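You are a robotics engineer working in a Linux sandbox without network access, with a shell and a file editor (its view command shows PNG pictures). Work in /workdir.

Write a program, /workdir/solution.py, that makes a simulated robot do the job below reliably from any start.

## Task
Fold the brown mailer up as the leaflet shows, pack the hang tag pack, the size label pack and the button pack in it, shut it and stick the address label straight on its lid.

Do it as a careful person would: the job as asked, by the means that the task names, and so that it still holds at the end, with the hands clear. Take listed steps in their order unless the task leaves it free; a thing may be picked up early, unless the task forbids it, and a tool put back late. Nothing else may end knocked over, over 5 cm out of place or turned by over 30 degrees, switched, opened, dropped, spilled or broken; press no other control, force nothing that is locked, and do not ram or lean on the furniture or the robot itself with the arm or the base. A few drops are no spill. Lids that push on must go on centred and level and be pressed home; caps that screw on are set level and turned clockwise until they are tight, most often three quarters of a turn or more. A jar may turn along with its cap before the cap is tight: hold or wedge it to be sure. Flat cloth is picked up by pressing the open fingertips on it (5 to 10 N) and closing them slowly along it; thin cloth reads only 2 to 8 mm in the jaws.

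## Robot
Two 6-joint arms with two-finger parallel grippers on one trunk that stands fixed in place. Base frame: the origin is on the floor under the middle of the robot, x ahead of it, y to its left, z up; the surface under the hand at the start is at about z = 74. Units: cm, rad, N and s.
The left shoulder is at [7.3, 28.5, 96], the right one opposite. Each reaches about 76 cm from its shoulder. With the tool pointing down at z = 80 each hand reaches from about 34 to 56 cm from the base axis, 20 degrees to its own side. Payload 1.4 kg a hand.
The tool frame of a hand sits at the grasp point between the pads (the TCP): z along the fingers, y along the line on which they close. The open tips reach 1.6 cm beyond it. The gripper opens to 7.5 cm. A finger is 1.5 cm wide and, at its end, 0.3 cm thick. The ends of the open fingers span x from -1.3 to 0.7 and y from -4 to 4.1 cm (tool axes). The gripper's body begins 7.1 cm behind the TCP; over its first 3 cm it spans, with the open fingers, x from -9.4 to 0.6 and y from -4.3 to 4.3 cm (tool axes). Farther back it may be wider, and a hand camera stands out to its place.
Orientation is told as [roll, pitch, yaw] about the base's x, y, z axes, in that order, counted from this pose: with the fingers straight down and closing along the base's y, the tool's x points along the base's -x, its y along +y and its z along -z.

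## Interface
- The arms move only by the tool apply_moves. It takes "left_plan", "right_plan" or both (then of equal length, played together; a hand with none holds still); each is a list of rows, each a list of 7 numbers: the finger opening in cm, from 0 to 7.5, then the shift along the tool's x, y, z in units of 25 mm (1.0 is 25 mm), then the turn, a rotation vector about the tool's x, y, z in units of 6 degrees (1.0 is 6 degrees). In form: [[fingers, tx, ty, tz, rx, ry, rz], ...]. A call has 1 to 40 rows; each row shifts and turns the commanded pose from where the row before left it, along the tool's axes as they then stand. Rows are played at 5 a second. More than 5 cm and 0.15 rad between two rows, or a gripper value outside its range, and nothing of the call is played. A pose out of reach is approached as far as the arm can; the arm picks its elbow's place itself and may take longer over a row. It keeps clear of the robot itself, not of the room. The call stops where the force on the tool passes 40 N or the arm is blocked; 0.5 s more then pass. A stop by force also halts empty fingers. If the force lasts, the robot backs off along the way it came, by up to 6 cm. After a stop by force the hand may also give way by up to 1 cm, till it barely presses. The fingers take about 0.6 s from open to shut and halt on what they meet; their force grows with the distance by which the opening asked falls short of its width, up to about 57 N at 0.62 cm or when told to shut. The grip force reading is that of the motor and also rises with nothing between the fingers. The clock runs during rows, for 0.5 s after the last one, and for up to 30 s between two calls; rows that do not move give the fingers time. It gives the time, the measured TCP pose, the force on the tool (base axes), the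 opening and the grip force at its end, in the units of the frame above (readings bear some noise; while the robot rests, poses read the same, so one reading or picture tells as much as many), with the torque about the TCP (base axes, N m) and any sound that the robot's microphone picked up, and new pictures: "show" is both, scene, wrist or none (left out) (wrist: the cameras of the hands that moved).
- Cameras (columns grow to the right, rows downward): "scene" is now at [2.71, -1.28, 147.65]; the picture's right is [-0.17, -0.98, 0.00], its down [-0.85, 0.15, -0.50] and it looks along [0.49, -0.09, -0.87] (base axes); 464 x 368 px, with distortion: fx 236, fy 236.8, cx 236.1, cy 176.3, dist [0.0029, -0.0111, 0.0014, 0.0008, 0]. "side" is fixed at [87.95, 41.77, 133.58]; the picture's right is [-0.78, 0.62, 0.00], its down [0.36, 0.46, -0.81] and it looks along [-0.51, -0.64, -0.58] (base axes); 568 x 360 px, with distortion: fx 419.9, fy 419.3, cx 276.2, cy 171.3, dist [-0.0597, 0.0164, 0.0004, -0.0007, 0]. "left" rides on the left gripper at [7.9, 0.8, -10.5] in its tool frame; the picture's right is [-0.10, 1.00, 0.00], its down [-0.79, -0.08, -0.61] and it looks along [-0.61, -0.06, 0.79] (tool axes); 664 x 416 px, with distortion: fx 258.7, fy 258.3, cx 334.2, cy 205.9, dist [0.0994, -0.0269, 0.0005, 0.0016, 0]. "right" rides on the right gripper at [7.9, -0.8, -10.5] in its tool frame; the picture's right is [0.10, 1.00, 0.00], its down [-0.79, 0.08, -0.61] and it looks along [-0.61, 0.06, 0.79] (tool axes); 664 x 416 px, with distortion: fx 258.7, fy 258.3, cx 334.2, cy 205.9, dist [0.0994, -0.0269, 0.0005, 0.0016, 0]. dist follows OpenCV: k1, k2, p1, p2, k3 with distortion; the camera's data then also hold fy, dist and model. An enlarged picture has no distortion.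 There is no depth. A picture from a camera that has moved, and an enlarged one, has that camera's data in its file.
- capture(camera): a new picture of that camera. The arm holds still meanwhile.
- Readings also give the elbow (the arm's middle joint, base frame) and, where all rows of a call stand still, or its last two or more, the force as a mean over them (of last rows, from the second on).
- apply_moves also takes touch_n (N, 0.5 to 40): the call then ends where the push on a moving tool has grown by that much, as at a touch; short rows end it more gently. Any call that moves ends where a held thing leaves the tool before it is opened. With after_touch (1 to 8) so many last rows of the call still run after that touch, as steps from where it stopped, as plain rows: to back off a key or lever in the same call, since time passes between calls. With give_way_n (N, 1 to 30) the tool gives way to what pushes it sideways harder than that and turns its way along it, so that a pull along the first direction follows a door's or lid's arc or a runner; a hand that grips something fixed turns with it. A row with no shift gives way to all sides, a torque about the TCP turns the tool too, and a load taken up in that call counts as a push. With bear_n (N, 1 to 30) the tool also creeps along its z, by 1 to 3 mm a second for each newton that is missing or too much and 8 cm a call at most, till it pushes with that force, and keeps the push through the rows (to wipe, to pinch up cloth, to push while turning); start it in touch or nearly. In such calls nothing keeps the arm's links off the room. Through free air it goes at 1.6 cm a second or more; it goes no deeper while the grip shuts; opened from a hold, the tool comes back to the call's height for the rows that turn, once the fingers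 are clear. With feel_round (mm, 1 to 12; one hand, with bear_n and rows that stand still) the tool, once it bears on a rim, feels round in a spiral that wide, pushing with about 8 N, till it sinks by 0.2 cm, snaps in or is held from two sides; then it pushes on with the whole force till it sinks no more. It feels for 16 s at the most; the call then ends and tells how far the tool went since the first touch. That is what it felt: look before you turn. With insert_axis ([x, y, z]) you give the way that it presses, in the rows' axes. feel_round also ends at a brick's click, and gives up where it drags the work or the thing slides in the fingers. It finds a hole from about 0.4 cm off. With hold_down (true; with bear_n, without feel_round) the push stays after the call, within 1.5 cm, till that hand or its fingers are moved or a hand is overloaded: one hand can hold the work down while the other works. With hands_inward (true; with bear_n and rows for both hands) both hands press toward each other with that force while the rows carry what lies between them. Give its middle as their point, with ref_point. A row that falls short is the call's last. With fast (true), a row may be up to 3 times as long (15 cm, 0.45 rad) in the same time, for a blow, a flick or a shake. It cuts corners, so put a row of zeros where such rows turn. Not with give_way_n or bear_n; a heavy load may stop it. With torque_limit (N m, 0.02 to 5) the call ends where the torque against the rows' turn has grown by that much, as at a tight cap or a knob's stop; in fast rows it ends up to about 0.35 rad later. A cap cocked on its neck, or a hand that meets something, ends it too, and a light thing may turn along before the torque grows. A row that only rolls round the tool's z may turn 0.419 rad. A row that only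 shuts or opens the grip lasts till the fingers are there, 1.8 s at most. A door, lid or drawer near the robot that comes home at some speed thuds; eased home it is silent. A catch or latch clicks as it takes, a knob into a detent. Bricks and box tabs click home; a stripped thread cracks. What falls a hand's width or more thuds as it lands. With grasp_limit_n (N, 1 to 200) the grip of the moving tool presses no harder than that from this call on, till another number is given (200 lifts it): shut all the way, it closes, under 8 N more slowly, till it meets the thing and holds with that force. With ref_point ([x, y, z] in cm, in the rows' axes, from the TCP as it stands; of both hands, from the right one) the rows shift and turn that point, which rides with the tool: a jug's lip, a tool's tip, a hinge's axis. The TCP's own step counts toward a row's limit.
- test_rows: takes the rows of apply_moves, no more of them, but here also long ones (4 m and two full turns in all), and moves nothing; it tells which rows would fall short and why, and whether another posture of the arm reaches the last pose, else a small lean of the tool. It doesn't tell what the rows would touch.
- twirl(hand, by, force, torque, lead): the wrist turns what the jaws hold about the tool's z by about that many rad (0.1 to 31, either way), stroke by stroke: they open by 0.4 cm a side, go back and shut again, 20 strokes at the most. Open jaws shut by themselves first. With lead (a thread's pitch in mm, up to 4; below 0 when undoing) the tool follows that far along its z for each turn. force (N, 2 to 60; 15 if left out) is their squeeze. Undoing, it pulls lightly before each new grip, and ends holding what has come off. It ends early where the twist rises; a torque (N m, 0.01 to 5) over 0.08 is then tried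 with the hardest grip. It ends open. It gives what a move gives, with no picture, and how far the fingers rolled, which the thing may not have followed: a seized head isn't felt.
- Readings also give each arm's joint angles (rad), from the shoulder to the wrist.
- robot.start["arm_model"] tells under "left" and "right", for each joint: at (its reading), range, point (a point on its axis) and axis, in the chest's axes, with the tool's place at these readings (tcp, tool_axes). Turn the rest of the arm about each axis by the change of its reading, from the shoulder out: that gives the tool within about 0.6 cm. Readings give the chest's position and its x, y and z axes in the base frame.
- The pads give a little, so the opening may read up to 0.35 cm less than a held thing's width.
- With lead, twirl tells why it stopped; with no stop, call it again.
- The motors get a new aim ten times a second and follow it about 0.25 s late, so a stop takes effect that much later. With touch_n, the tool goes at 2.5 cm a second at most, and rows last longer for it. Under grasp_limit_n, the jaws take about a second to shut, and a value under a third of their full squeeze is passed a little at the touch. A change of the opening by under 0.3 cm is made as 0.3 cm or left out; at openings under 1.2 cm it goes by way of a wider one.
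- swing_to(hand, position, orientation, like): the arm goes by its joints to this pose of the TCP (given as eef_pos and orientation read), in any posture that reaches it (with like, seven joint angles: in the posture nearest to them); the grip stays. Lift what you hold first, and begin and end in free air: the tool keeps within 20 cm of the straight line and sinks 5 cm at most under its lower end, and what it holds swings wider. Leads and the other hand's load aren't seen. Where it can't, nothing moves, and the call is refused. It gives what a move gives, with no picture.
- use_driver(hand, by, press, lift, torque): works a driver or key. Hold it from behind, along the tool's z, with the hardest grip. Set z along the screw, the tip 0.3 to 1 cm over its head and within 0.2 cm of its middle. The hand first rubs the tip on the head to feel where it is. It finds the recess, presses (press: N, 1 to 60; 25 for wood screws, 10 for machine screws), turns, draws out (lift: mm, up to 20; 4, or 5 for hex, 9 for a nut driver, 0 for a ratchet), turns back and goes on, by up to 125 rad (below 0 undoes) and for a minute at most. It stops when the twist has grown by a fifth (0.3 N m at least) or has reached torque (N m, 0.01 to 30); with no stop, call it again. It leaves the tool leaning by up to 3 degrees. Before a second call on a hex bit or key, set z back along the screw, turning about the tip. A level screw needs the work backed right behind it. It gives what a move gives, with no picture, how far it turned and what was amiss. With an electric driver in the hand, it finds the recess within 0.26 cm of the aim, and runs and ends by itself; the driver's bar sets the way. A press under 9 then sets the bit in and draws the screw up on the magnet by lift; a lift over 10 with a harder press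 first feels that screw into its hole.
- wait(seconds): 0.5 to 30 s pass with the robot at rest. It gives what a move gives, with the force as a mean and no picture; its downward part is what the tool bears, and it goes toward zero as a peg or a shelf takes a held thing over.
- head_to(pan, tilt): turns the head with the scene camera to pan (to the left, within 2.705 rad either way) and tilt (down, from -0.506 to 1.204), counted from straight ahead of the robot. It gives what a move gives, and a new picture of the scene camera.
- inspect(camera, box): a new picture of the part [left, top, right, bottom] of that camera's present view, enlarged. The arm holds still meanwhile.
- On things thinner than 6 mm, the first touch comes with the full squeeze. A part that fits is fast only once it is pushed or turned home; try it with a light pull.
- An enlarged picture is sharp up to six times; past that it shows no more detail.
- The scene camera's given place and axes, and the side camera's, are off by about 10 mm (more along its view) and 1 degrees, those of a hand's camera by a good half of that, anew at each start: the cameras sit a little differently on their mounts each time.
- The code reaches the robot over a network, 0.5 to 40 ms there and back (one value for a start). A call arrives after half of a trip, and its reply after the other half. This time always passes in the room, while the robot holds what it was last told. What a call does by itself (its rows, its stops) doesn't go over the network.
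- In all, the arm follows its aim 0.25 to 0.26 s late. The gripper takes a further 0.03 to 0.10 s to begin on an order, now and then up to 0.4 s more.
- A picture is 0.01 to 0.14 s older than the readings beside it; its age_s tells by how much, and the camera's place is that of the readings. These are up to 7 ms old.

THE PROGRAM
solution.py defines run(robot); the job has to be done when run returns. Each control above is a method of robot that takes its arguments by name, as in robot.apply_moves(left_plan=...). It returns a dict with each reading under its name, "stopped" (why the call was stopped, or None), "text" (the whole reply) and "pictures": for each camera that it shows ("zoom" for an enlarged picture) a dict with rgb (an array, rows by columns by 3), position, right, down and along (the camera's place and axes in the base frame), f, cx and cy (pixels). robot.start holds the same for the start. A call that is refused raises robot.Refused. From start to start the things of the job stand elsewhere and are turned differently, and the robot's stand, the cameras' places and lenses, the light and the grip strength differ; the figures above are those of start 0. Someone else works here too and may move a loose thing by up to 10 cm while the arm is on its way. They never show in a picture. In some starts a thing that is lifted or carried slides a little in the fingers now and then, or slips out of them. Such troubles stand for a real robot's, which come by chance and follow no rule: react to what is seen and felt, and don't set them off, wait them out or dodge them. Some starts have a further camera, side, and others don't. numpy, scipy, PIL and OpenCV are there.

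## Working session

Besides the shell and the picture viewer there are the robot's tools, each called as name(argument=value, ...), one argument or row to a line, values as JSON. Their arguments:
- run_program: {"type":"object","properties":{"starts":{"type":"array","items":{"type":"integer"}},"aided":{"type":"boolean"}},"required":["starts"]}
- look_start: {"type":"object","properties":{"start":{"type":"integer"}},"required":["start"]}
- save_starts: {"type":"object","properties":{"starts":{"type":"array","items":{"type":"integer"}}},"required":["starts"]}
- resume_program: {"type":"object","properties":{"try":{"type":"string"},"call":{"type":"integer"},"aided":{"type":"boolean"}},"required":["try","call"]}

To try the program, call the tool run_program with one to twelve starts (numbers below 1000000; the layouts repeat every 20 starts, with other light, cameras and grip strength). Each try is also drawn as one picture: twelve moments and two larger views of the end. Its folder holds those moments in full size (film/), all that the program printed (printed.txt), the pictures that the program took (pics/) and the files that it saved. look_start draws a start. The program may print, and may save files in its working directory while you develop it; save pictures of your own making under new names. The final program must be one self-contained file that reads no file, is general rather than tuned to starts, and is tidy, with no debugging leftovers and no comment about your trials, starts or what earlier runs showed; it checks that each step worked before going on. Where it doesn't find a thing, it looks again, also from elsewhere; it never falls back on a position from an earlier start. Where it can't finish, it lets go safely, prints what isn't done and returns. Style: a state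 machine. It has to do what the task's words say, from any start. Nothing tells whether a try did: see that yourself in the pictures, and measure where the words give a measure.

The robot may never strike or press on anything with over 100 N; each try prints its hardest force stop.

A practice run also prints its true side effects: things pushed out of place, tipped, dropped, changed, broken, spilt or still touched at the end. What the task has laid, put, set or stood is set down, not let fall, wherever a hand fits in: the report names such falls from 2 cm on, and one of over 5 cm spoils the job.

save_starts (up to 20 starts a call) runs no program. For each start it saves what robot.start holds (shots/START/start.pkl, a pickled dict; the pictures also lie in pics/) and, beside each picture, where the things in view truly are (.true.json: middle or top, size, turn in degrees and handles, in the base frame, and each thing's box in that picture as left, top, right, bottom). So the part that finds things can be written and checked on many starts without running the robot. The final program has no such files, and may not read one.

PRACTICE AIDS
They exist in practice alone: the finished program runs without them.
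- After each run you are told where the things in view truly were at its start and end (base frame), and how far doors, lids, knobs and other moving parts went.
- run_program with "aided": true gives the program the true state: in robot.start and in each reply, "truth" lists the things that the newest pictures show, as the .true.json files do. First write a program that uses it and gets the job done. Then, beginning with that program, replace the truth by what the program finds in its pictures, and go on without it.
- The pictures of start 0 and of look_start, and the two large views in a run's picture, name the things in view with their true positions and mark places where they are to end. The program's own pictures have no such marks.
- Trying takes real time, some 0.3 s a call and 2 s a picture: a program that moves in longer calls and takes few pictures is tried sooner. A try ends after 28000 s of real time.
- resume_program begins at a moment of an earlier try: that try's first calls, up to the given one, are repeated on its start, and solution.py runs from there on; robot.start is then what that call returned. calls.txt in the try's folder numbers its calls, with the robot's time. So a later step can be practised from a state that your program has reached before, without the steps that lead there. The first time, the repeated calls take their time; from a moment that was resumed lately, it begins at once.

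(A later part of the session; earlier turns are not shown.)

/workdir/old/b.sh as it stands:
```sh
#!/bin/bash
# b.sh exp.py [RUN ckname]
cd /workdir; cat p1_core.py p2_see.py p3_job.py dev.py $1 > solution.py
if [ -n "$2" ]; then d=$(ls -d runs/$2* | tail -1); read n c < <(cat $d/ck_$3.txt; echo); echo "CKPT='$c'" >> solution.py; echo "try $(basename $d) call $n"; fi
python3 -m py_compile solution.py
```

```bash
cd /workdir && cat p5_job.py
```

```text
# ---------------------------------------------------------------- moving things

# Places on the blank for the left and the right fingertip to slide it by.
DRAG_SPOTS = [((0, 13), (0, -13)), ((16, 0), (-9, 0)), ((-9, 0), (16, 0)), ((0, -13), (0, 13))]
LABEL_PLACE = vec(0, -2.1, LID_TOP)      # as the leaflet shows it from above
LABEL_SLIP = 0.4                         # by how much the label draws out of the fingers as it is peeled
LABEL_DROOP = 5                          # by how much the label hangs more steeply than the fingers that hold it


def pack_stop(centre, camera, lean, g, up=0.0):
    """The right hand across a pack, leaning about the line on which its fingers close."""
    c, s = cos_sin(lean)
    R = yawed(camera - 180) @ ahead(lean) @ down(180)
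    return Stop(centre + yawed(camera) @ vec(lean / 25, 0, 0.7 * c + 0.65 * abs(s) - 0.5 + up) - 0.9 * R[:, 2], R, g)


def stack_place(level):
    """The middle of a pack in the box, with so many under it."""
    return vec(0.6, 0, CARD + (level + 0.5) * 1.7)


class Packer(Folder):
    """Slides the mailer about, and handles the packs and the label."""

    # ---- the mailer

    def way_to_place(self):
        """The blank's poses on its way to the work place, clear of what stays where it is."""
        start, goal = vec(*self.centre[:2], wrap(self.yaw)), self.work_place()
        fixed = np.vstack([self.feeder_points(), self.leaflet, np.linspace((10, self.wall, 0), (80, self.wall, 0), 70)])

        def through(*poses):
            return np.vstack([start] + [np.linspace(a, b, int(np.abs((b - a) / (1.5, 1.5, 4)).max()) + 2)[1:] for a, b in zip((start,) + poses, poses)])

        turning_places = [goal[:2] + (dx, dy) for dx in (0, 3, 6) for dy in (-4, 0, 4)]
        ways = [through(goal)] + [through(vec(*p, start[2]), vec(*p, 0), goal) for p in turning_places]
        return min(ways, key=lambda way: sum(0.1 + max(0, 1.4 - blank_gap(pose, fixed)) ** 2 for pose in way))

    def slide_blank(self, way):
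        """Slides the blank along the first part of its way under two pressed fingertips."""
        hands, obstacles = self.hands, self.obstacles()
        way = way[np.abs(way[:, 2] - way[0, 2]) < 36]
        spots = max(DRAG_SPOTS, key=lambda pair: (yawed(way[[0, -1], 2].mean())[:2, :2] @ np.subtract(*pair))[1])
        plans = {}
        for h, spot in zip(SIDE, spots):
            options = []
            for lean in (0, 15, -12, 30):
                for shift in (0, 3.5, -3.5):
                    point = vec(*spot, CARD) + shift * (vec(1, 0, 0) if spot[0] == 0 else vec(0, 1, 0))
                    R = ahead(lean) @ down(180)
                    stops = [Stop(vec(x, y, TABLE) + yawed(yaw) @ point - R @ CORNER, R, 0, FREE, CORNER) for x, y, yaw in way]
                    options.append((min(1.5, self.room_at(h, stops[::3] + stops[-1:], obstacles)), stops))
            plans[h] = max(options, key=lambda option: option[0])[1]
        for h, (first, *_) in plans.items():
            self.travel(h, first._replace(p=first.p + 4 * UP))
        hands.move(**{h: landing(stops[0]._replace(push=-9 * UP)) for h, stops in plans.items()})
        offsets = {h: hands.pose(h)[0] - stops[0].p for h, stops in plans.items()}

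        def sliding(h):
            stops = plans[h]
            headings = [unit(b.p - a.p + 1e-9) for a, b in zip(stops, stops[1:])]
            return [stop._replace(p=stop.p + offsets[h], push=6 * (0.8 * heading - UP)) for stop, heading in zip(stops, headings[:1] + headings)]

        hands.move(step=1, **{h: sliding(h) for h in SIDE})
        ends = {h: sliding(h)[-1] for h in SIDE}
        hands.move(**{h: [end._replace(p=end.p + (end.p - hands.pose(h)[0]) * (1, 1, 0))] * 2 for h, end in ends.items()})
        hands.move(**{h: [Stop(hands.pose(h)[0] + up * UP, ends[h].R) for up in (0, 5)] for h in SIDE})
        self.centre, self.yaw = vec(*way[-1, :2], TABLE), way[-1, 2]

    def carry_box(self):
        """Takes the box by its finished side walls and slides it to the work place."""
        hands = self.hands
        for h in SIDE:
            self.pinch_wall(h, 0)
        holds = {h: (self.local(hands.goal(h)[0]), yawed(-self.yaw) @ hands.goal(h)[1]) for h in SIDE}
        *place, self.yaw = self.work_place()
        self.centre = vec(*place, TABLE)
        hands.move(step=1, turn=3, **{h: [self.at(p, R, 0, FREE)] * 2 for h, (p, R) in holds.items()})
        for h in SIDE:
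            self.let_go(h)

    # ---- the packs

    def grasp(self, name, centre, yaw, leans=(0, 10, -12, 20, 30, -25, 40, 50), skews=(0, 18, -18)):
        """The camera side and the least lean with which the right hand can take a pack there."""
        obstacles = self.obstacles(but=name)
        for lean, skew, camera in product(leans, skews, (yaw, yaw + 180)):
            g = PACKS[name].size[1] + (3 if skew else 2)
            if self.room_at("right", [pack_stop(centre, camera + skew, lean, g, up) for up in (0, 6)], obstacles, True) > 0.3:
                return camera + skew, lean

    @staticmethod
    def in_way(name, place, way, spare=0.0):
        """Whether a pack would be touched by the sliding blank, or be too near it at the end for the fingers."""
        points = block(*place, PACKS[name].size, 1.5)
        return blank_gap(way[-1], points) < 2.4 + spare or any(blank_gap(pose, points) < 1 + spare for pose in way)

    def free_spot(self, name, lean, way):
        """A place beside the blank's way where a pack can be put down with this lean and taken again upright."""
        size, others, (_, _, z) = PACKS[name].size, cKDTree(self.pack_points(but=name)), self.packs[name][0]
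        spots = [(vec(x, y, z), yaw) for x in np.arange(max(25, self.table_front + 5.5), 57, 1.0)
                 for y in np.arange(max(-40, self.wall + 6), -18, 1.0) for yaw in (180, 225, 135, 270)]
        corners = vec((28, -34), (54, -34), (54, -22))
        for place in sorted(spots, key=lambda spot: np.linalg.norm(spot[0][:2] - corners, axis=1).min() + 3 * (spot[1] != 180)):
            room = block(*place, size + (0, 3, 0), 1.5)
            if room[:, 1].min() < self.wall + 1 or others.query(room)[0].min() < 1 or self.in_way(name, place, way, 0.8):
                continue
            if (put := self.grasp(name, *place, [lean], [0])) and self.grasp(name, *place, (0, 10)):
                return place[0], put[0]

    def take_pack(self, name, camera, lean):
        """Looks again from above the pack, and lifts it if it is still there."""
        hands, (centre, yaw) = self.hands, self.packs[name]
        g = PACKS[name].size[1] + (3 if abs(wrap(camera - yaw, 180)) > 5 else 2)
        self.travel("right", pack_stop(centre, camera, lean, g, 6))
        seen = fit_pack(self.hand_view("right"), name, centre, yaw)
        if seen is None or np.linalg.norm(seen[0] - centre) > 2:
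            raise Trouble(f"the {name} is not where it was")
        centre, camera = seen[0], camera + wrap(seen[1] - yaw, 180)
        self.move("right", [pack_stop(centre, camera, lean, g, up) for up in (2.5, 0)])
        hands.rest("right", 0, rows=3, options=dict(grasp_limit_n=15))
        self.held["right"] = name, pack_stop(centre, camera, lean, 0)
        del self.packs[name]
        self.check_held(name)
        self.move("right", pack_stop(centre, camera, lean, 0, 4))
        self.check_held(name)

    def check_held(self, name):
        if abs(self.hands.width("right") - PACKS[name].size[1]) > 0.7:
            del self.held["right"]
            raise Trouble(f"the {name} is not in the fingers")

    def put_pack(self, name, stop_at):
        """Sets the held pack down; stop_at gives the hand's stop at a height over its place."""
        hands = self.hands
        self.move("right", [stop_at(1.5), stop_at(0.5), stop_at(0), stop_at(0)._replace(push=-3 * UP)])
        self.check_held(name)
        del self.held["right"]
        hands.rest("right", PACKS[name].size[1] + 0.8, options=dict(grasp_limit_n=200))
        self.move("right", [stop_at(0.3)._replace(g=None), stop_at(3)._replace(g=None)])

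    def put_pack_back(self):
        """Sets the held pack down where it was taken."""
        name, stop = self.held["right"]
        self.check_held(name)
        self.travel("right", stop._replace(p=stop.p + 4 * UP), load=3.5)
        self.put_pack(name, lambda up: stop._replace(p=stop.p + up * UP))

    def shift_pack(self, name, way):
        """Brings a pack towards where it is out of the way and easy to reach; false if there is no such place."""
        found = self.grasp(name, *self.packs[name])
        spot = found and self.free_spot(name, found[1], way)
        if not spot:
            return not self.grasp(name, *self.packs[name], (0, 10, -12, 20)) and self.draw_pack_in(name)
        if np.linalg.norm(spot[0] - self.packs[name][0]) < 1.2 and abs(wrap(spot[1] - found[0], 180)) < 10:
            return False
        self.take_pack(name, *found)
        self.travel("right", pack_stop(*spot, found[1], 0, 4), load=3.5)
        self.put_pack(name, lambda up: pack_stop(*spot, found[1], 0, up))
        self.packs[name] = spot
        return True

    def draw_pack_in(self, name):
        """Draws a pack that cannot be grasped into the open, the fingertips pressed on it or hooked behind it; false if there is no room."""
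        (centre, yaw), obstacles, options = self.packs[name], self.obstacles(but=name), []
        off, size = centre - vec(42, -26, 0), PACKS[name].size
        for turn, lean, camera in product((0, 30, -30, 70, -70), (20, 35, 0, 45, 60), (180, 270, 90, 0)):
            axes = yawed(np.degrees(np.arctan2(off[1], off[0])) + turn)
            R, g, out = axes @ ahead(lean) @ down(camera), 0 if camera % 180 else 3, axes[:, 0]
            if lean <= 35:
                way = [(0, up, 0) for up in (6, 2.6, 2.1, 1.7)] + [(back, 1.7, 4) for back in (0, 0, 3, 6)] + [(6, 1.7, 0), (6, 6, 0)]
            else:
                behind = ((block(centre, yaw, size) - centre) @ out).max() + 1.5 + lean / 50
                way = [(back - behind, up, 0) for back, up in ((1, 6), (0, 2.5), (0, 1), (5, 1), (9.5, 1), (8.5, 1.3), (9.5, 6))]
            stops = [Stop(vec(*centre[:2], TABLE + up) - back * out - R @ CORNER, R, g, -n * (UP + 0.4 * (back > 0) * out), CORNER) for back, up, n in way]
            swept = np.vstack([block(centre - back * out, yaw, size, 1.5) for back in (3, 7)])
            room = min(self.room_at("right", stops[::2], obstacles), obstacles.query(swept)[0].min(), swept[:, 1].min() - self.wall)
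            options.append((min(room, 1) - abs(turn) / 100 - 0.2 * (g == 0) - 0.3 * (lean > 35), stops))
        room, stops = max(options, key=lambda option: option[0])
        if room > -1:
            self.travel("right", stops[0])
            self.move("right", stops[1:], step=1.2)
        return room > -1

    def pack(self, name, camera, lean, level):
        """Lays a pack in the middle of the box, on top of those that are there."""
        def over(up, u=0.0, v=0.0, forward=9):
            stop = pack_stop(stack_place(level) + (u, v, 0.2 + up), 270, lean, 0)
            return self.at(stop.p + 0.9 * stop.R[:, 2], ahead(forward) @ stop.R, 0, vec(0, 0, 0.9))

        high = 8.5 - 1.7 * level
        self.take_pack(name, camera, lean)
        self.travel("right", over(high, -1.6, -19, 15), load=3.5)
        self.check_held(name)
        self.move("right", over(high, -0.9, 0, 15))
        self.put_pack(name, over)
        self.move("right", [over(*x)._replace(g=None) for x in ((high, -1.1, 0, 15), (high + 1, -3.6, -6, 15))])

    def in_box(self, view, name, level):
        """Whether a pack is seen lying on top of the others, clear of where the lid's flaps go."""
        place = self.world(stack_place(level))
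        for shift, turn in product(((0, 0, 0), (0, 2.5, 0), (0, -2.5, 0), (2, 0, 0), (-2, 0, 0)), (90, 60, 120)):
            if found := fit_pack(view, name, place + shift, self.yaw + turn):
                return (abs(self.local(block(*found, PACKS[name].size))) < (5.9, 8.2, LID_TOP)).all()
        return False

    # ---- the label

    def take_label(self):
        """Pinches the label's free end and peels it off the feeder."""
        def pinching(along, up, g, lean):
            centre, heading = self.label
            R = yawed(heading) @ ahead(lean) @ down(90)
            return Stop(centre + yawed(heading) @ vec(along - LABEL_GRIP, 0, up) - R @ TIP, R, g)

        lean = next((a for a in (60, 55, 50) if all(self.hands.reaches("left", pinching(-4, up, 0, a)) for up in (0, 6))), 45)
        self.travel("left", pinching(-3, 7, 2.6, lean - 15))
        seen = fit_label(self.hand_view("left"), *self.label)
        if seen is None or np.linalg.norm(seen[0] - self.label[0]) > 2:
            raise Trouble("the label is not where it was")
        self.label = seen
        self.move("left", [pinching(*x, 2.6, lean) for x in ((-4, 3), (-4, 0.6), (-2.5, 0.2), (0, 0.2), (0, 0.2))])
        self.move("left", [pinching(0, 0.4, 1.3, lean)] + [pinching(0, 0.7, 0, lean)] * 3)
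        self.held["left"] = "label", pinching(0, 0.7, 0, lean)
        self.move("left", [pinching(*x, 0, lean) for x in ((0, 1.5), (0.3, 3), (0.3, 4.5), (-1, 7))], step=1)

    def label_in_fingers(self, axes):
        """Looks with the right hand's camera at the label that hangs over the lid; gives its shift and turn if it is seen."""
        for v, z, inward in ((-4, 16, 3), (-8, 15, 12)):
            stops = [self.at(LABEL_PLACE + (u, v, z), tool("right", 8, inward, 80), 7.5) for u in (6, 4, 2, 0, -2)]
            self.travel("right", next((stop for stop in stops if self.hands.reaches("right", stop, 0)), stops[-1]))
            if (seen := fit_hanging_label(self.hand_view("right"), self.world(self.where("left")), axes)) is not None:
                return seen

    def stick_label(self):
        """Lays the held label on the lid, far end first; the right hand holds it down while the left one lets go."""
        def laying(u, up, g=0.0):
            return self.at(LABEL_PLACE + (u - LABEL_SLIP, 0, up) + shift, turn @ ahead(lean) @ down(90), g)

        def sloping(angle, up=0.0):
            c, s = cos_sin(angle)
            return laying(4.05 - 6.8 * c, 6.8 * s + up)

        shift, turn = np.zeros(3), np.eye(3)
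        for lean in (60, 57, 54, 51, 48):
            if self.hands.leeway("left", laying(-5.8, 2)) > 0.5:
                break
        slope = 90 - lean + LABEL_DROOP
        hanging = ahead(-slope)
        self.travel("left", sloping(slope, 2.6), load=6)
        seen = self.label_in_fingers(yawed(self.yaw) @ hanging)
        if seen is None:
            self.travel("right", PARKED["right"])
            self.travel("left", LOOKOUT["left"]._replace(g=0), load=6)
            if self.spot(search_label, fit_label):
                del self.held["left"]
                raise Trouble("the label is still on the feeder")
            self.travel("left", sloping(slope, 2.6), load=6)
        else:
            across, twist = seen
            turn = hanging @ yawed(-twist) @ hanging.T
            shift = LABEL_GRIP * hanging[:, 0] - turn @ hanging @ vec(LABEL_GRIP, across, 0)
        self.move("left", [sloping(slope, 0.5)] * 2 + [sloping(angle) for angle in np.linspace(slope - 3, 7, 4)], step=1)
        holding = [self.at(LABEL_PLACE + (1.5, v, up), tool("right", 5, 35, 90), 0, CORNER, -n * UP) for v, up, n in ((-3, 5, 0), (0, 1, 0), (0, 0, 0), (0, 0, 6))]
        self.travel("right", holding[0])
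        self.move("right", holding[1:])
        del self.held["left"]
        self.move("left", [laying(-2.5, 1.1, 1.3)] * 3)
        self.move("left", [laying(*x, 1.3) for x in ((-3.5, 1.2), (-5, 1.4), (-5.8, 2))], step=1)
        self.lift_off("right", 5, 6)
        self.lift_off("left", 4, 3)
        self.travel("left", LOOKOUT["left"])

    def rub_label(self):
        """Presses the label down all along its length."""
        def touching(u, up, n=0):
            return self.at(LABEL_PLACE + (u, 0, up), ahead(10) @ down(180), 3.6, CORNER, -n * UP)

        self.travel("right", touching(3, 4))
        self.move("right", [touching(u, *x) for u in (3.2, 1.6, 0, -1.6, -3.2) for x in ((1,), (0,), (0, 8), (0, 8), (0,), (1,))])
        self.lift_off("right", 5)

    def label_on_lid(self, view):
        """The label's distance from its place on the lid and its turn, if it is seen there."""
        place = self.world(LABEL_PLACE)
        for shift in ((0, 0, 0), (0, 2, 0), (0, -2, 0), (2, 0, 0), (-2, 0, 0)):
            if found := fit_label(view, place + shift, self.yaw):
                return np.linalg.norm((found[0] - place)[:2]), wrap(found[1] - self.yaw)


# ---------------------------------------------------------------- the job

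class State(Enum):
    SURVEY = "finding the things"
    CALIBRATE = "calibrating the hands"
    PLACE = "putting the blank in its place"
    INNER_WALLS = "creasing the inner walls"
    BACK_EARS = "folding the back ears"
    FRONT_WALL = "raising the front wall"
    FRONT_EARS = "folding the front ears"
    OUTER_WALLS = "creasing the outer walls"
    SIDE_WALLS = "locking the side walls"
    PACKS = "packing the packs"
    WINGS = "folding the lid's wings"
    LID = "shutting the lid"
    LABEL = "sticking the label on"
    RUB = "pressing the label down"
    DONE = "done"


class GiveUp(Exception):
    """A step has been tried too often."""


class Job(Packer):
    """The state machine. A state's method checks what was last seen, acts once if need be, and returns the next state."""
    BOTH = ("right", "left")

    def __init__(self, robot):
        super().__init__(robot)
        self.state, self.tries, self.calibrated, self.packed = State.SURVEY, Counter(), set(), []

    def run(self):
        try:
            while self.state is not State.DONE:
                try:
                    self.state = getattr(self, "do_" + self.state.name.lower())()
                except (Trouble, self.robot.Refused) as trouble:
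                    print(f"While {self.state.value}: {trouble}")
                    self.recover()
        except GiveUp as reason:
            states = list(State)
            print(f"Gave up {reason}. Not done:", "; ".join(state.value for state in states[states.index(self.state):-1]))
        self.holding.clear()
        self.free_hands()

    def may_try(self, what, times):
        self.tries[what] += 1
        return self.tries[what] <= times

    def insist(self, what, times):
        if not self.may_try(what, times):
            raise GiveUp(what)

    def free_hands(self):
        """Takes the hands off the work, the one that pressed it down last. A held pack is set down; a label or a wall is kept."""
        hands = self.hands
        for h in (hands.moved_last, OTHER[hands.moved_last]):
            try:
                if h in self.holding:
                    self.move(h, self.holding[h])
                    continue
                if h == "right" and h in self.held:
                    self.lift_off(h, 3)
                    self.put_pack_back()
                if h in self.held:
                    self.travel(h, LOOKOUT[h]._replace(g=0), load=6)
                    continue
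                if hands.pose(h)[0][2] < TABLE + 16 or hands.opening[h] < 7.5:
                    self.let_go(h, 6)
                self.travel(h, LOOKOUT[h])
            except (Trouble, self.robot.Refused) as trouble:
                print(f"While freeing the {h} hand: {trouble}")

    def recover(self):
        """Frees the hands and looks at everything afresh."""
        while True:
            self.insist("recovering", 15)
            self.free_hands()
            try:
                if len(self.calibrated) == 2:
                    self.look(*self.loose_creases())
                    if not self.holding and not self.held:
                        self.find_packs([name for name in PACKS if name not in self.packed])
                return
            except (Trouble, self.robot.Refused) as trouble:
                print(f"While looking again: {trouble}")

    def moved_to_place(self, slack):
        """Takes one step towards having the blank at the work place with no pack in the way, if that is needed."""
        way = self.way_to_place()
        if blocking := [name for name, place in self.packs.items() if self.in_way(name, place, way)]:
            self.insist("moving packs out of the way", 12)
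            if not any(self.shift_pack(name, way) for name in sorted(self.packs, key=lambda name: name not in blocking)):
                raise Trouble(f"there is no free place for the {blocking[0]}")
            self.find_packs(PACKS)
        elif self.off_place() > slack and self.may_try(f"sliding the blank while {self.state.value}", 10):
            self.slide_blank(way)
            self.look()
        else:
            return False
        return True

    # ---- the states

    def do_survey(self):
        self.insist("looking for the things", 3)
        self.centre = vec(35, 0, TABLE)
        self.park()
        if self.find_blank(with_head=True) < 0.6:
            raise Trouble("the flat mailer is not clearly seen")
        self.find_bounds()
        return State.CALIBRATE

    def do_calibrate(self):
        for h in self.BOTH:
            if h not in self.calibrated:
                self.insist("calibrating the hands", 6)
                centre, yaw, share = self.centre, self.yaw, self.calibrate_hand(h)
                self.find_blank()
                if share > 0.7 and np.linalg.norm(self.centre - centre) < 0.3 and abs(wrap(self.yaw - yaw)) < 1:
                    self.calibrated.add(h)
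                return State.CALIBRATE
        self.find_label()
        self.find_packs(PACKS)
        return State.PLACE

    def do_place(self):
        return State.PLACE if self.moved_to_place(1) else State.INNER_WALLS

    def do_inner_walls(self):
        if self.moved_to_place(2):
            return State.INNER_WALLS
        for h in self.BOTH:
            if self.folds[h + " top"] + self.folds[h + " inner"] < 29:
                self.insist(f"creasing the {h} inner wall", 25)
                self.crease_inner_wall(h)
                self.look(h + " inner")
                return State.INNER_WALLS
        return State.BACK_EARS

    def do_back_ears(self):
        for side in self.BOTH:
            name = side + " back ear"
            if self.folds[name] < 76 or self.folds[name] < 82 and self.may_try("finishing the " + name, 2):
                if not self.moved_to_place(2):
                    self.insist("folding the " + name, 25)
                    self.fold_back_ear(side)
                    self.look(name)
                return State.BACK_EARS
        return State.FRONT_WALL

    def do_front_wall(self):
        if self.moved_to_place(1.6):
            return State.FRONT_WALL
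        if self.folds["front"] < 56:
            self.insist("raising the front wall", 25)
            self.raise_front()
        elif self.folds["front"] < 72 or self.folds["front"] < 76 and self.may_try("finishing the front wall", 2):
            self.insist("setting the front wall", 6)
            self.set_front()
        else:
            return State.FRONT_EARS
        self.look("front")
        return State.FRONT_WALL

    def do_front_ears(self):
        for h in self.BOTH:
            name = h + " front ear"
            if self.folds[name] < 78:
                self.insist("folding the " + name, 4)
                self.fold_front_ear(h)
                self.look(name)
                return State.FRONT_EARS
        return State.FRONT_EARS if self.moved_to_place(2) else State.OUTER_WALLS

    def do_outer_walls(self):
        for h in self.BOTH:
            if self.folds[h + " outer"] < 30:
                self.insist(f"creasing the {h} outer wall", 4)
                self.crease_outer_wall(h)
                self.look(h + " outer", h + " inner")
                return State.OUTER_WALLS
        if min(self.folds[f"{h} {ear} ear"] for h in SIDE for ear in ("front", "back")) < 70:
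            self.insist("folding the ears again", 3)
            return State.BACK_EARS
        return State.SIDE_WALLS

    def do_side_walls(self):
        h = next((h for h in self.BOTH if not self.locked(h)), None)
        for holder in [holder for holder in self.holding if self.locked(OTHER[holder])]:
            self.let_go(holder)
        if h is None:
            self.look()
            return State.PACKS
        holder, off = OTHER[h], abs(self.off_hold())
        if holder not in self.holding:
            self.insist("holding the box", 7)
            self.pinch_wall(holder) if self.locked(holder) else self.hold_back_up()
            self.look("back")
        elif not self.locked(holder) and (self.folds["back"] < 70 or off[2] > 4.5 and self.may_try("taking the ears anew", 3)):
            self.let_back_down()
            self.look(*self.loose_creases())
        elif (off[:2].max() > 1.3 or self.locked(holder) and off[2] > 4) and self.may_try("shifting the held box", 8):
            self.shift_hold(holder)
            self.look()
        else:
            self.insist(f"locking the {h} wall", 6)
            self.roll_wall(h)
            self.look(h + " outer", h + " top", h + " inner")
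        return State.SIDE_WALLS

    def do_packs(self):
        if self.off_place() > 2.5 and self.may_try("moving the box", 3):
            self.carry_box()
            self.look()
            return State.PACKS
        waiting = [name for name in PACKS if name not in self.packed]
        if not waiting:
            return State.WINGS
        name, level = waiting[0], len(self.packed)
        self.insist("packing the " + name, 6)
        self.find_packs(waiting)
        if name in self.packs and np.linalg.norm(self.local(self.packs[name][0])[:2]) > 9:
            found = self.grasp(name, *self.packs[name], (0, 10, -12, 20))
            if not found:
                self.shift_pack(name, self.way_to_place()[-1:])
                return State.PACKS
            self.pack(name, *found, level)
        if self.in_box(self.look(), name, level):
            self.packed.append(name)
            self.packs.pop(name, None)
        return State.PACKS

    def do_wings(self):
        least = min(self.folds[h + " wing"] for h in SIDE)
        if least < 45:
            self.insist("creasing the wings", 3)
            self.crease_wings()
        elif least < 84 and self.may_try("flattening the wings", 3):
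            self.flatten_wings()
        else:
            return State.LID
        self.look("left wing", "right wing", "lid")
        return State.WINGS

    def do_lid(self):
        if self.tucked() and (self.lid_gap() < 1 or not self.may_try("pressing the lid home", 1 if self.lid_gap() < 6 else 4)):
            return State.LABEL
        if self.tucked():
            self.shut_lid()
        elif self.folds["lid"] > 16:
            self.insist("raising the lid again", 6)
            self.raise_lid()
        elif min(self.folds[h + " wing"] for h in SIDE) < 75 and self.may_try("going back to the wings", 1):
            return State.WINGS
        elif self.off_place() > 3.5 and self.may_try("moving the box", 5):
            self.carry_box()
        elif self.folds["tuck"] < 22:
            self.insist("creasing the tuck flap", 5)
            self.crease_tuck()
        else:
            self.insist("shutting the lid", 5)
            self.shut_lid()
        self.look("lid", "tuck")
        return State.LID

    def do_label(self):
        self.insist("sticking the label on", 4)
        if "left" not in self.held:
            if self.tries["sticking the label on"] > 1 and self.label_on_lid(self.look()):
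                return State.RUB
            self.find_label()
            self.take_label()
        self.stick_label()
        return State.RUB

    def do_rub(self):
        self.insist("pressing the label down", 3)
        self.rub_label()
        seen = self.label_on_lid(self.look("lid"))
        if seen is None:
            raise Trouble("the label is not seen on the lid")
        if self.lid_gap() > 6:
            raise Trouble("the lid is not quite shut")
        print(f"The mailer is shut; the label lies {seen[0]:.1f} cm from its place, turned by {abs(seen[1]):.0f} degrees.")
        return State.DONE


def run(robot):
    Job(robot).run()
```

```bash
cd /workdir && cat p3_bench.py; cat x.py; cat b.sh
```

```text
# ---------------------------------------------------------------- the bench

PARKED = {h: Stop(vec(25, 31 * s, TABLE + 26), down(180)) for h, s in SIDE.items()}
LOOKOUT = {h: Stop(vec(29, 20 * s - 4, TABLE + 24), yawed(-58 * s) @ ahead(28) @ down(180), 7.5) for h, s in SIDE.items()}
PACK_LOOKS = [Stop(vec(x, y, TABLE + 24), ahead(lean) @ down(180), 7.5) for x, y, lean in ((27, -28, 0), (36, -24, 25), (30, -6, 15))]
LABEL_LOOKS = [Stop(vec(x, y, TABLE + 22), ahead(20) @ down(180), 7.5) for x, y in ((38, 24), (30, 14))]
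IN_SIDE_WALL = {"front ear": 89.5, "back ear": 89.5, "outer": 89.5, "top": 82, "inner": 98}
# Looks at the flat blank that calibrate the left hand: tip x, y, z from the blank, lean ahead, lean inward, camera side.
CALIBRATION_LOOKS = [
    (-4, -2, 14, 15, 45, 240), (0, 4, 16, -20, 45, 240), (-6, -3, 10, 0, -5, 220), (0, 4, 10, 35, -15, 220),
    (0, 9, 12, 5, 45, 150), (-4, 6, 13, 40, 20, 130), (-7, 6, 13, 15, -10, 90), (10, 7, 11, 35, 15, 70),
    (3, 9, 15, 35, 10, 60), (-1, 9, 13, 0, 30, 50)]


def blank_gap(pose, points):
    """The least distance from the flat blank at (x, y, yaw) to these points."""
    local = (points - vec(*pose[:2], 0)) @ yawed(pose[2])
    return sample(OUTLINE, (local[:, :2] + GRID_ORIGIN) * GRID).min() if len(points) else np.inf


class Bench:
    """What is known of the things on the table, how they are found, and how the hands get about among them."""

    def __init__(self, robot):
        self.robot = robot
        self.hands = Hands(robot)
        self.white, self.mount, self.head_errors = {}, {}, np.zeros(6)
        self.centre, self.yaw = None, 0.0                # the mailer's frame
        self.folds = {name: 0.0 for name in PANELS}
        self.last_seen = None                            # both, as the last look found them
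        self.packs = {}                                  # those on the table, by name: (centre, yaw)
        self.label = None                                # on the feeder: (centre, direction from the free end to the far one)
        self.held = {}                                   # by hand: a thing's name, and the stop at which it was taken
        self.holding = {}                                # the stop of a hand that stays on the box while the other one works
        self.table_front, self.wall, self.leaflet = 0.0, -100.0, np.zeros((0, 3))

    # ---- frames

    def world(self, point):
        return self.centre + np.asarray(point, float) @ yawed(self.yaw).T

    def local(self, point):
        return (point - self.centre) @ yawed(self.yaw)

    def at(self, point, R, g=None, part=TIP, push=FREE):
        """The stop that puts a part of the tool at a point, all in the mailer's frame."""
        B = yawed(self.yaw)
        return Stop(self.world(point) - B @ R @ part, B @ R, g, B @ push, part)

    def where(self, h, part=TIP):
        p, R = self.hands.pose(h)
        return self.local(p + R @ part)

    def frame(self, panel, folds):
        """A panel's turn and shift from the flat blank, with some creases at other angles than now."""
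        return panel_frames({**self.folds, **folds})[panel]

    def work_place(self):
        """Where the hands reach every fold (x, y, yaw), as near as feeder, leaflet and the table's edges allow."""
        dx, dy, _ = (self.hands.arm["left"].drift() + 2 * self.hands.arm["right"].drift()) / 3
        if self.folds["back"] > 30:
            leftmost = min([dy - 4.5] + [y - 24 for x, y, _ in self.feeder_points() if x < 45 + dx])
            return vec(40.5 + dx, max(leftmost, self.wall + 37.5), 0)
        best = vec(dx + (37.2 if self.folds["left back ear"] > 75 else 35.7), dy - 4, 0)
        fixed = np.vstack([self.feeder_points(), self.leaflet])
        places = product(np.arange(max(31, self.table_front + 7), 43, 0.5), np.arange(max(-9, self.wall + 37), 1, 0.5), [0])
        return vec(*min(places, key=lambda place: np.linalg.norm(place - best) + 10 * max(0, 1.2 - blank_gap(place, fixed))))

    def off_place(self):
        """By how many times its tolerance the mailer is off the work place."""
        off = vec(*self.centre[:2], wrap(self.yaw)) - self.work_place()
        return np.abs(off / (1.0, 1.0, 2.5)).max()

    # ---- getting about

    def feeder_points(self):
        if self.label is None:
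            return np.zeros((0, 3))
        centre, yaw = self.label
        feeder = block(centre + yawed(yaw) @ vec(FEEDER_BEHIND, 0, -FEEDER[2] / 2), yaw, FEEDER, 1.5)
        return np.vstack([feeder, block(centre, yaw, LABEL, 1.5)])

    def pack_points(self, but=None):
        return np.vstack([np.zeros((0, 3))] + [block(*place, PACKS[name].size, 1.2) for name, place in self.packs.items() if name != but])

    def obstacles(self, but=None):
        frames = panel_frames(self.folds)
        mailer = [self.world(points @ frames[name][0].T + frames[name][1]) for name, points in PANEL_POINTS.items() if name != but]
        return cKDTree(np.vstack(mailer + [self.feeder_points(), self.pack_points(but)]))

    def clearance(self, h, postures, g, obstacles, tips=True, load=0.0):
        """A hand's least room in these postures from table, wall, platform, things, feeder and other arm; load is the radius of what it holds."""
        hands, least, feeder = self.hands, np.inf, cKDTree(self.feeder_points())
        others, their_radii = hands.arm[OTHER[h]].spheres(hands.want[OTHER[h]], hands.opening[OTHER[h]])
        for q in postures:
            centres, radii = hands.arm[h].spheres(q, g, tips)
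            if load:
                centres, radii = np.vstack([centres, hands.arm[h].true_pose(q)[0]]), np.r_[radii, load]
            x, y, z = centres.T
            gaps = [z - TABLE + 0.5, y - self.wall - 1, np.maximum(x - PLATFORM_FRONT, z - PLATFORM_TOP), obstacles.query(centres)[0] - 0.3,
                    feeder.query(centres)[0] - 0.3, (np.linalg.norm(centres[:, None] - others, axis=2) - their_radii).min(1) - 1]
            least = np.minimum(least, (gaps - radii).min(1).clip(None, 50))
        return least

    def room_at(self, h, stops, obstacles, tips=False):
        """The least room that a hand has at these stops, or far below zero where it doesn't reach one."""
        hands, least = self.hands, np.inf
        for stop in stops:
            if (least := min(least, hands.leeway(h, stop, 0.1))) < -3:
                return least
        return min(least, *self.clearance(h, [hands.solve(h, stop.p, stop.R, hands.want[h]) for stop in stops], stops[0].g, obstacles, tips))

    def eased(self, h, stop):
        """The stop with the tool leaning as much farther ahead as the arm needs to reach it."""
        point = stop.p + stop.R @ stop.part
        leaning = (stop._replace(p=point - R @ stop.part, R=R) for R in (ahead(lean) @ stop.R for lean in range(0, 40, 5)))
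        return next((option for option in leaning if self.hands.reaches(h, option, 0.02)), stop)

    def travel(self, h, stop, load=0.0):
        """Takes a hand through free air to a stop, by the simplest way that has room."""
        hands, arm, obstacles = self.hands, self.hands.arm[h], self.obstacles()
        g = hands.opening[h] if stop.g is None else stop.g
        start, end = hands.want[h], hands.solve(h, stop.p, stop.R, hands.want[h])
        if np.abs(end - start).max() < 0.01 and g == hands.opening[h]:
            return

        def shifted(q, *shift):
            p, R = arm.true_pose(q)
            return arm.solve(p + shift, R, q)[0]

        def routes():
            yield [end]
            aside = hands.solve(h, *PARKED[h][:2], start)
            for up, back, out in ((5, 0, 0), (10, 3, 0), (6, 6, 0), (6, 2, 8), (16, 5, 0), (10, 8, 10)):
                first, last = (shifted(q, -back, out * SIDE[h], up) for q in (start, end))
                yield from ([first, end], [last, end], [first, last, end], [first, aside, last, end])

        def room(postures):
            return self.clearance(h, postures, max(g, hands.width(h)), obstacles, load=load)

        def room_to_spare(route):
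            if any(q[2] < arm.STRAIGHTEST for q in route[:-1]):
                return -np.inf
            legs = [np.linspace(a, b, int(np.abs(b - a).max() / 0.1) + 3)[1:] for a, b in zip([start] + route, route)]
            return (room(np.vstack(legs)) - enough).min()

        enough, best = np.minimum(2.0, room([start, end]) - 0.2), None
        for route in routes():
            found = room_to_spare(route)
            if best is None or found > best[0] + 0.1:
                best = found, route
            if found >= 0:
                break
        hands.swing(h, best[1], g)
        if np.linalg.norm(hands.pose(h)[0] - stop.p) > 2.5:
            hands.resync(h)
            raise Trouble(f"the {h} hand was held back on its way")

    def move(self, h, stops, **how):
        return self.hands.move(**{h: stops}, **how)

    def steer(self, h, stops):
        """Goes from stop to stop, and pushes the harder the more the hand has lagged so far."""
        more = np.zeros(3)
        for stop in stops:
            self.move(h, stop._replace(push=stop.push + more))
            p, R = self.hands.pose(h)
            more = np.clip(more + 1.3 * (stop.p - p + (stop.R - R) @ stop.part), -6, 6)

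    def park(self):
        for h in SIDE:
            self.travel(h, PARKED[h])

    # ---- looking

    def head_view(self, picture):
        view = View(picture, self.white.get("scene"))
        self.white["scene"] = view.white
        view.p, view.R = head_pose(view, self.head_errors)
        return view

    def overview(self):
        self.hands.last = self.robot.head_to(pan=0.0, tilt=1.05)
        return self.head_view(self.hands.last["pictures"]["scene"])

    def close_up(self, overview, points, border=4):
        pixels = overview.pixels(np.asarray(points))
        low, high = pixels.min(0) - border, pixels.max(0) + border
        half = max((high - low) / overview.size).clip(1 / 6, 1) * overview.size / 2
        middle = np.clip((low + high) / 2, half, overview.size - half)
        box = [int(x) for x in np.r_[middle - half, middle + half]]
        return self.head_view(self.robot.inspect(camera="scene", box=box)["pictures"]["zoom"])

    def hand_view(self, h):
        self.hands.last = self.hands.rest(h, rows=1, show="wrist")
        view, (p, R) = View(self.hands.last["pictures"][h], self.white[h]), self.hands.pose(h)
        place, axes = mounted(self.mount[h], self.hands.arm[h].errors)
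        view.p, view.R = p + R @ place, R @ axes
        return view

    def find_blank(self, with_head=False):
        overview = self.overview()
        self.centre, self.yaw, share = search_blank(overview)
        if share < 0.5:
            raise Trouble("the flat mailer is not in view")
        view = self.close_up(overview, self.world([(u, v, 0) for *_, outline in PANELS.values() for u, v in outline]))
        self.centre, self.yaw, errors, share = fit_blank(view, self.centre, self.yaw, with_head)
        self.head_errors += errors
        return share

    def calibrate_hand(self, h):
        """Fits an arm's errors to what its camera sees of the flat blank; gives the share of the rim that fits."""
        hands, shots = self.hands, []
        middle = np.clip(self.centre, (35, -6, TABLE), (41, 1, TABLE))
        stops = [Stop(middle + vec(x, y * SIDE[h], z) - tool(h, *lean) @ TIP, tool(h, *lean), 7.5) for x, y, z, *lean in CALIBRATION_LOOKS]
        for stop in stops + [LOOKOUT[h]]:
            self.travel(h, stop)
            shots.append((hands.rest(h, show="wrist")["pictures"][h], hands.joints(h)))
        self.white[h] = np.median([View(picture).white for picture, _ in shots], 0)
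        shots = [(View(picture, self.white[h]), q) for picture, q in shots]
        p, R = hands.reading(h)
        self.mount[h] = R.T @ (shots[-1][0].p - p), R.T @ shots[-1][0].R
        hands.arm[h].errors, share = fit_arm(hands.arm[h], shots, self.mount[h], hands.width(h), self.centre, self.yaw)
        self.travel(h, PARKED[h])
        return share

    def find_bounds(self):
        """The table's front edge, the wall at its right edge and the foot of the leaflet."""
        self.table_front, self.wall, self.leaflet = table_bounds(self.overview())

    def spot(self, search, fit, h=None):
        """The first of a search's finds that an exact fit bears out, in the view of a hand or in close-ups from the head."""
        view = self.hand_view(h) if h else self.overview()
        for rough in search(view):
            if found := fit(view if h else self.close_up(view, block(*rough, (14, 14, 2))), *rough):
                return found

    def find_packs(self, names):
        """Looks for these packs with the head, and for those that it misses with the right hand's camera."""
        self.park()
        self.packs = {name: place for name, place in self.packs.items() if name not in names}
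        for stop in [None] + PACK_LOOKS:
            for name in [name for name in names if name not in self.packs]:
                if stop:
                    self.travel("right", stop)
                if found := self.spot(lambda view: search_pack(view, name), lambda view, *rough: fit_pack(view, name, *rough), stop and "right"):
                    self.packs[name] = found

    def find_label(self):
        """Looks for the label on its feeder with the head, and if need be with the left hand's camera."""
        self.park()
        for stop in [None] + LABEL_LOOKS:
            if stop:
                self.travel("left", stop)
            if found := self.spot(search_label, fit_label, stop and "left"):
                self.label = found
                return
        raise Trouble("the label is not in view")

    def locked(self, h):
        """Whether a side wall is finished; nothing but its tabs keeps it upright."""
        return self.folds[h + " outer"] > 80

    def loose_creases(self):
        """All creases but those that a finished side wall holds, or that a holding hand hides."""
        fixed = [f"{h} {part}" for h in SIDE if self.locked(h) or h in self.holding for part in IN_SIDE_WALL]
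        fixed += ["front", "back"] * any(map(self.locked, SIDE))
        return [name for name in NAMES if name not in fixed]

    def look(self, *changed):
        """Measures the mailer's place and creases with the head and the free hands; the changed creases may stand at any angle.

        Gives the head's view.
        """
        free = [h for h in SIDE if h not in self.holding]
        for h in free:
            self.travel(h, LOOKOUT[h]._replace(g=None if h in self.held else 7.5))
        guesses = [np.r_[self.centre[:2], self.yaw, [self.folds[name] for name in NAMES]]]
        if self.last_seen is not None and abs(self.last_seen - guesses[0]).max() > 5:
            guesses.append(self.last_seen)
        overview = self.overview()
        extent = np.vstack([Shape(x).corners for x in guesses + [shift_mailer(CardView(overview), guesses[0])]])
        views = [self.close_up(overview, extent, 10)] + [self.hand_view(h) for h in free]
        uncovered = 0.8 if self.holding else 1.0
        x, share = track_mailer(views, guesses, changed)
        if share < 0.8 * uncovered:
            x, share = max((x, share), track_mailer(views, guesses, [*changed, *self.loose_creases()]), key=lambda fit: fit[1])
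        if share < 0.55 * uncovered:
            raise Trouble("the mailer is not clearly seen")
        self.last_seen, self.centre, self.yaw, self.folds = x, vec(*x[:2], TABLE), x[2], dict(zip(NAMES, x[3:]))
        for h in filter(self.locked, SIDE):
            self.folds.update({f"{h} {part}": angle for part, angle in IN_SIDE_WALL.items()}, front=89)
        return views[0]
TESTROWS = 0
class X(Checked):
    def move(s, h, stops, **how):
        who = sys._getframe(1).f_code.co_name
        if who == 'roll_wall' and isinstance(stops, list) and len(stops) == 12:
            for k in (4, 3, 3): Job.move(s, h, stops[:k], **how); s.see(who, h); stops = stops[k:]
        r = Job.move(s, h, stops, **how)
        if who == 'press': FELT.append(f"{-stops[0].push[2]:.0f}/{np.linalg.norm(s.hands.last[h + '_contact_force']):.0f}")
        if who == 'roll_wall' and s.k < 4 or who == 'press' and len(FELT) in (3, 5, 8, 11, 13): s.see(who + str(s.k), h)
        s.k += who == 'roll_wall'
        return r
    k = 0
    def roll_wall(s, h): s.k = 0; Checked.roll_wall(s, h)
    def see(s, tag, h):
        s.tr(tag, [h + ' outer', h + ' top', h + ' inner'], None, cams=('side', 'scene'), hs=(h,))
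        c, Rc = s.hands.goal(h); log('        goal tip', s.local(c + Rc @ TIP).round(2), 'asked g %.2f' % s.hands.opening[h], 'lag %.1f' % np.linalg.norm(c - s.hands.pose(h)[0]))
    def do_packs(s): raise GiveUp('exp')
    def free_hands(s):
        if s.state.name != 'PACKS': Job.free_hands(s)
def run(robot): checked_run(robot, X)
#!/bin/bash
# b.sh exp.py [RUN call]...
cd /workdir; cat p1_core.py p2_see.py p2b_track.py p3_bench.py p4_fold.py p5_job.py dev.py aid.py $1 > solution.py; shift
echo "CKPT=[]" >> solution.py
while [ -n "$1" ]; do d=$(ls -d runs/$1* | tail -1); read n st c < <(grep "^$2 " $d/ck.txt | tail -1); echo "CKPT+=['$c']" >> solution.py; echo "try $(basename $d) call $n $st"; shift 2; done
python3 -m py_compile solution.py
```

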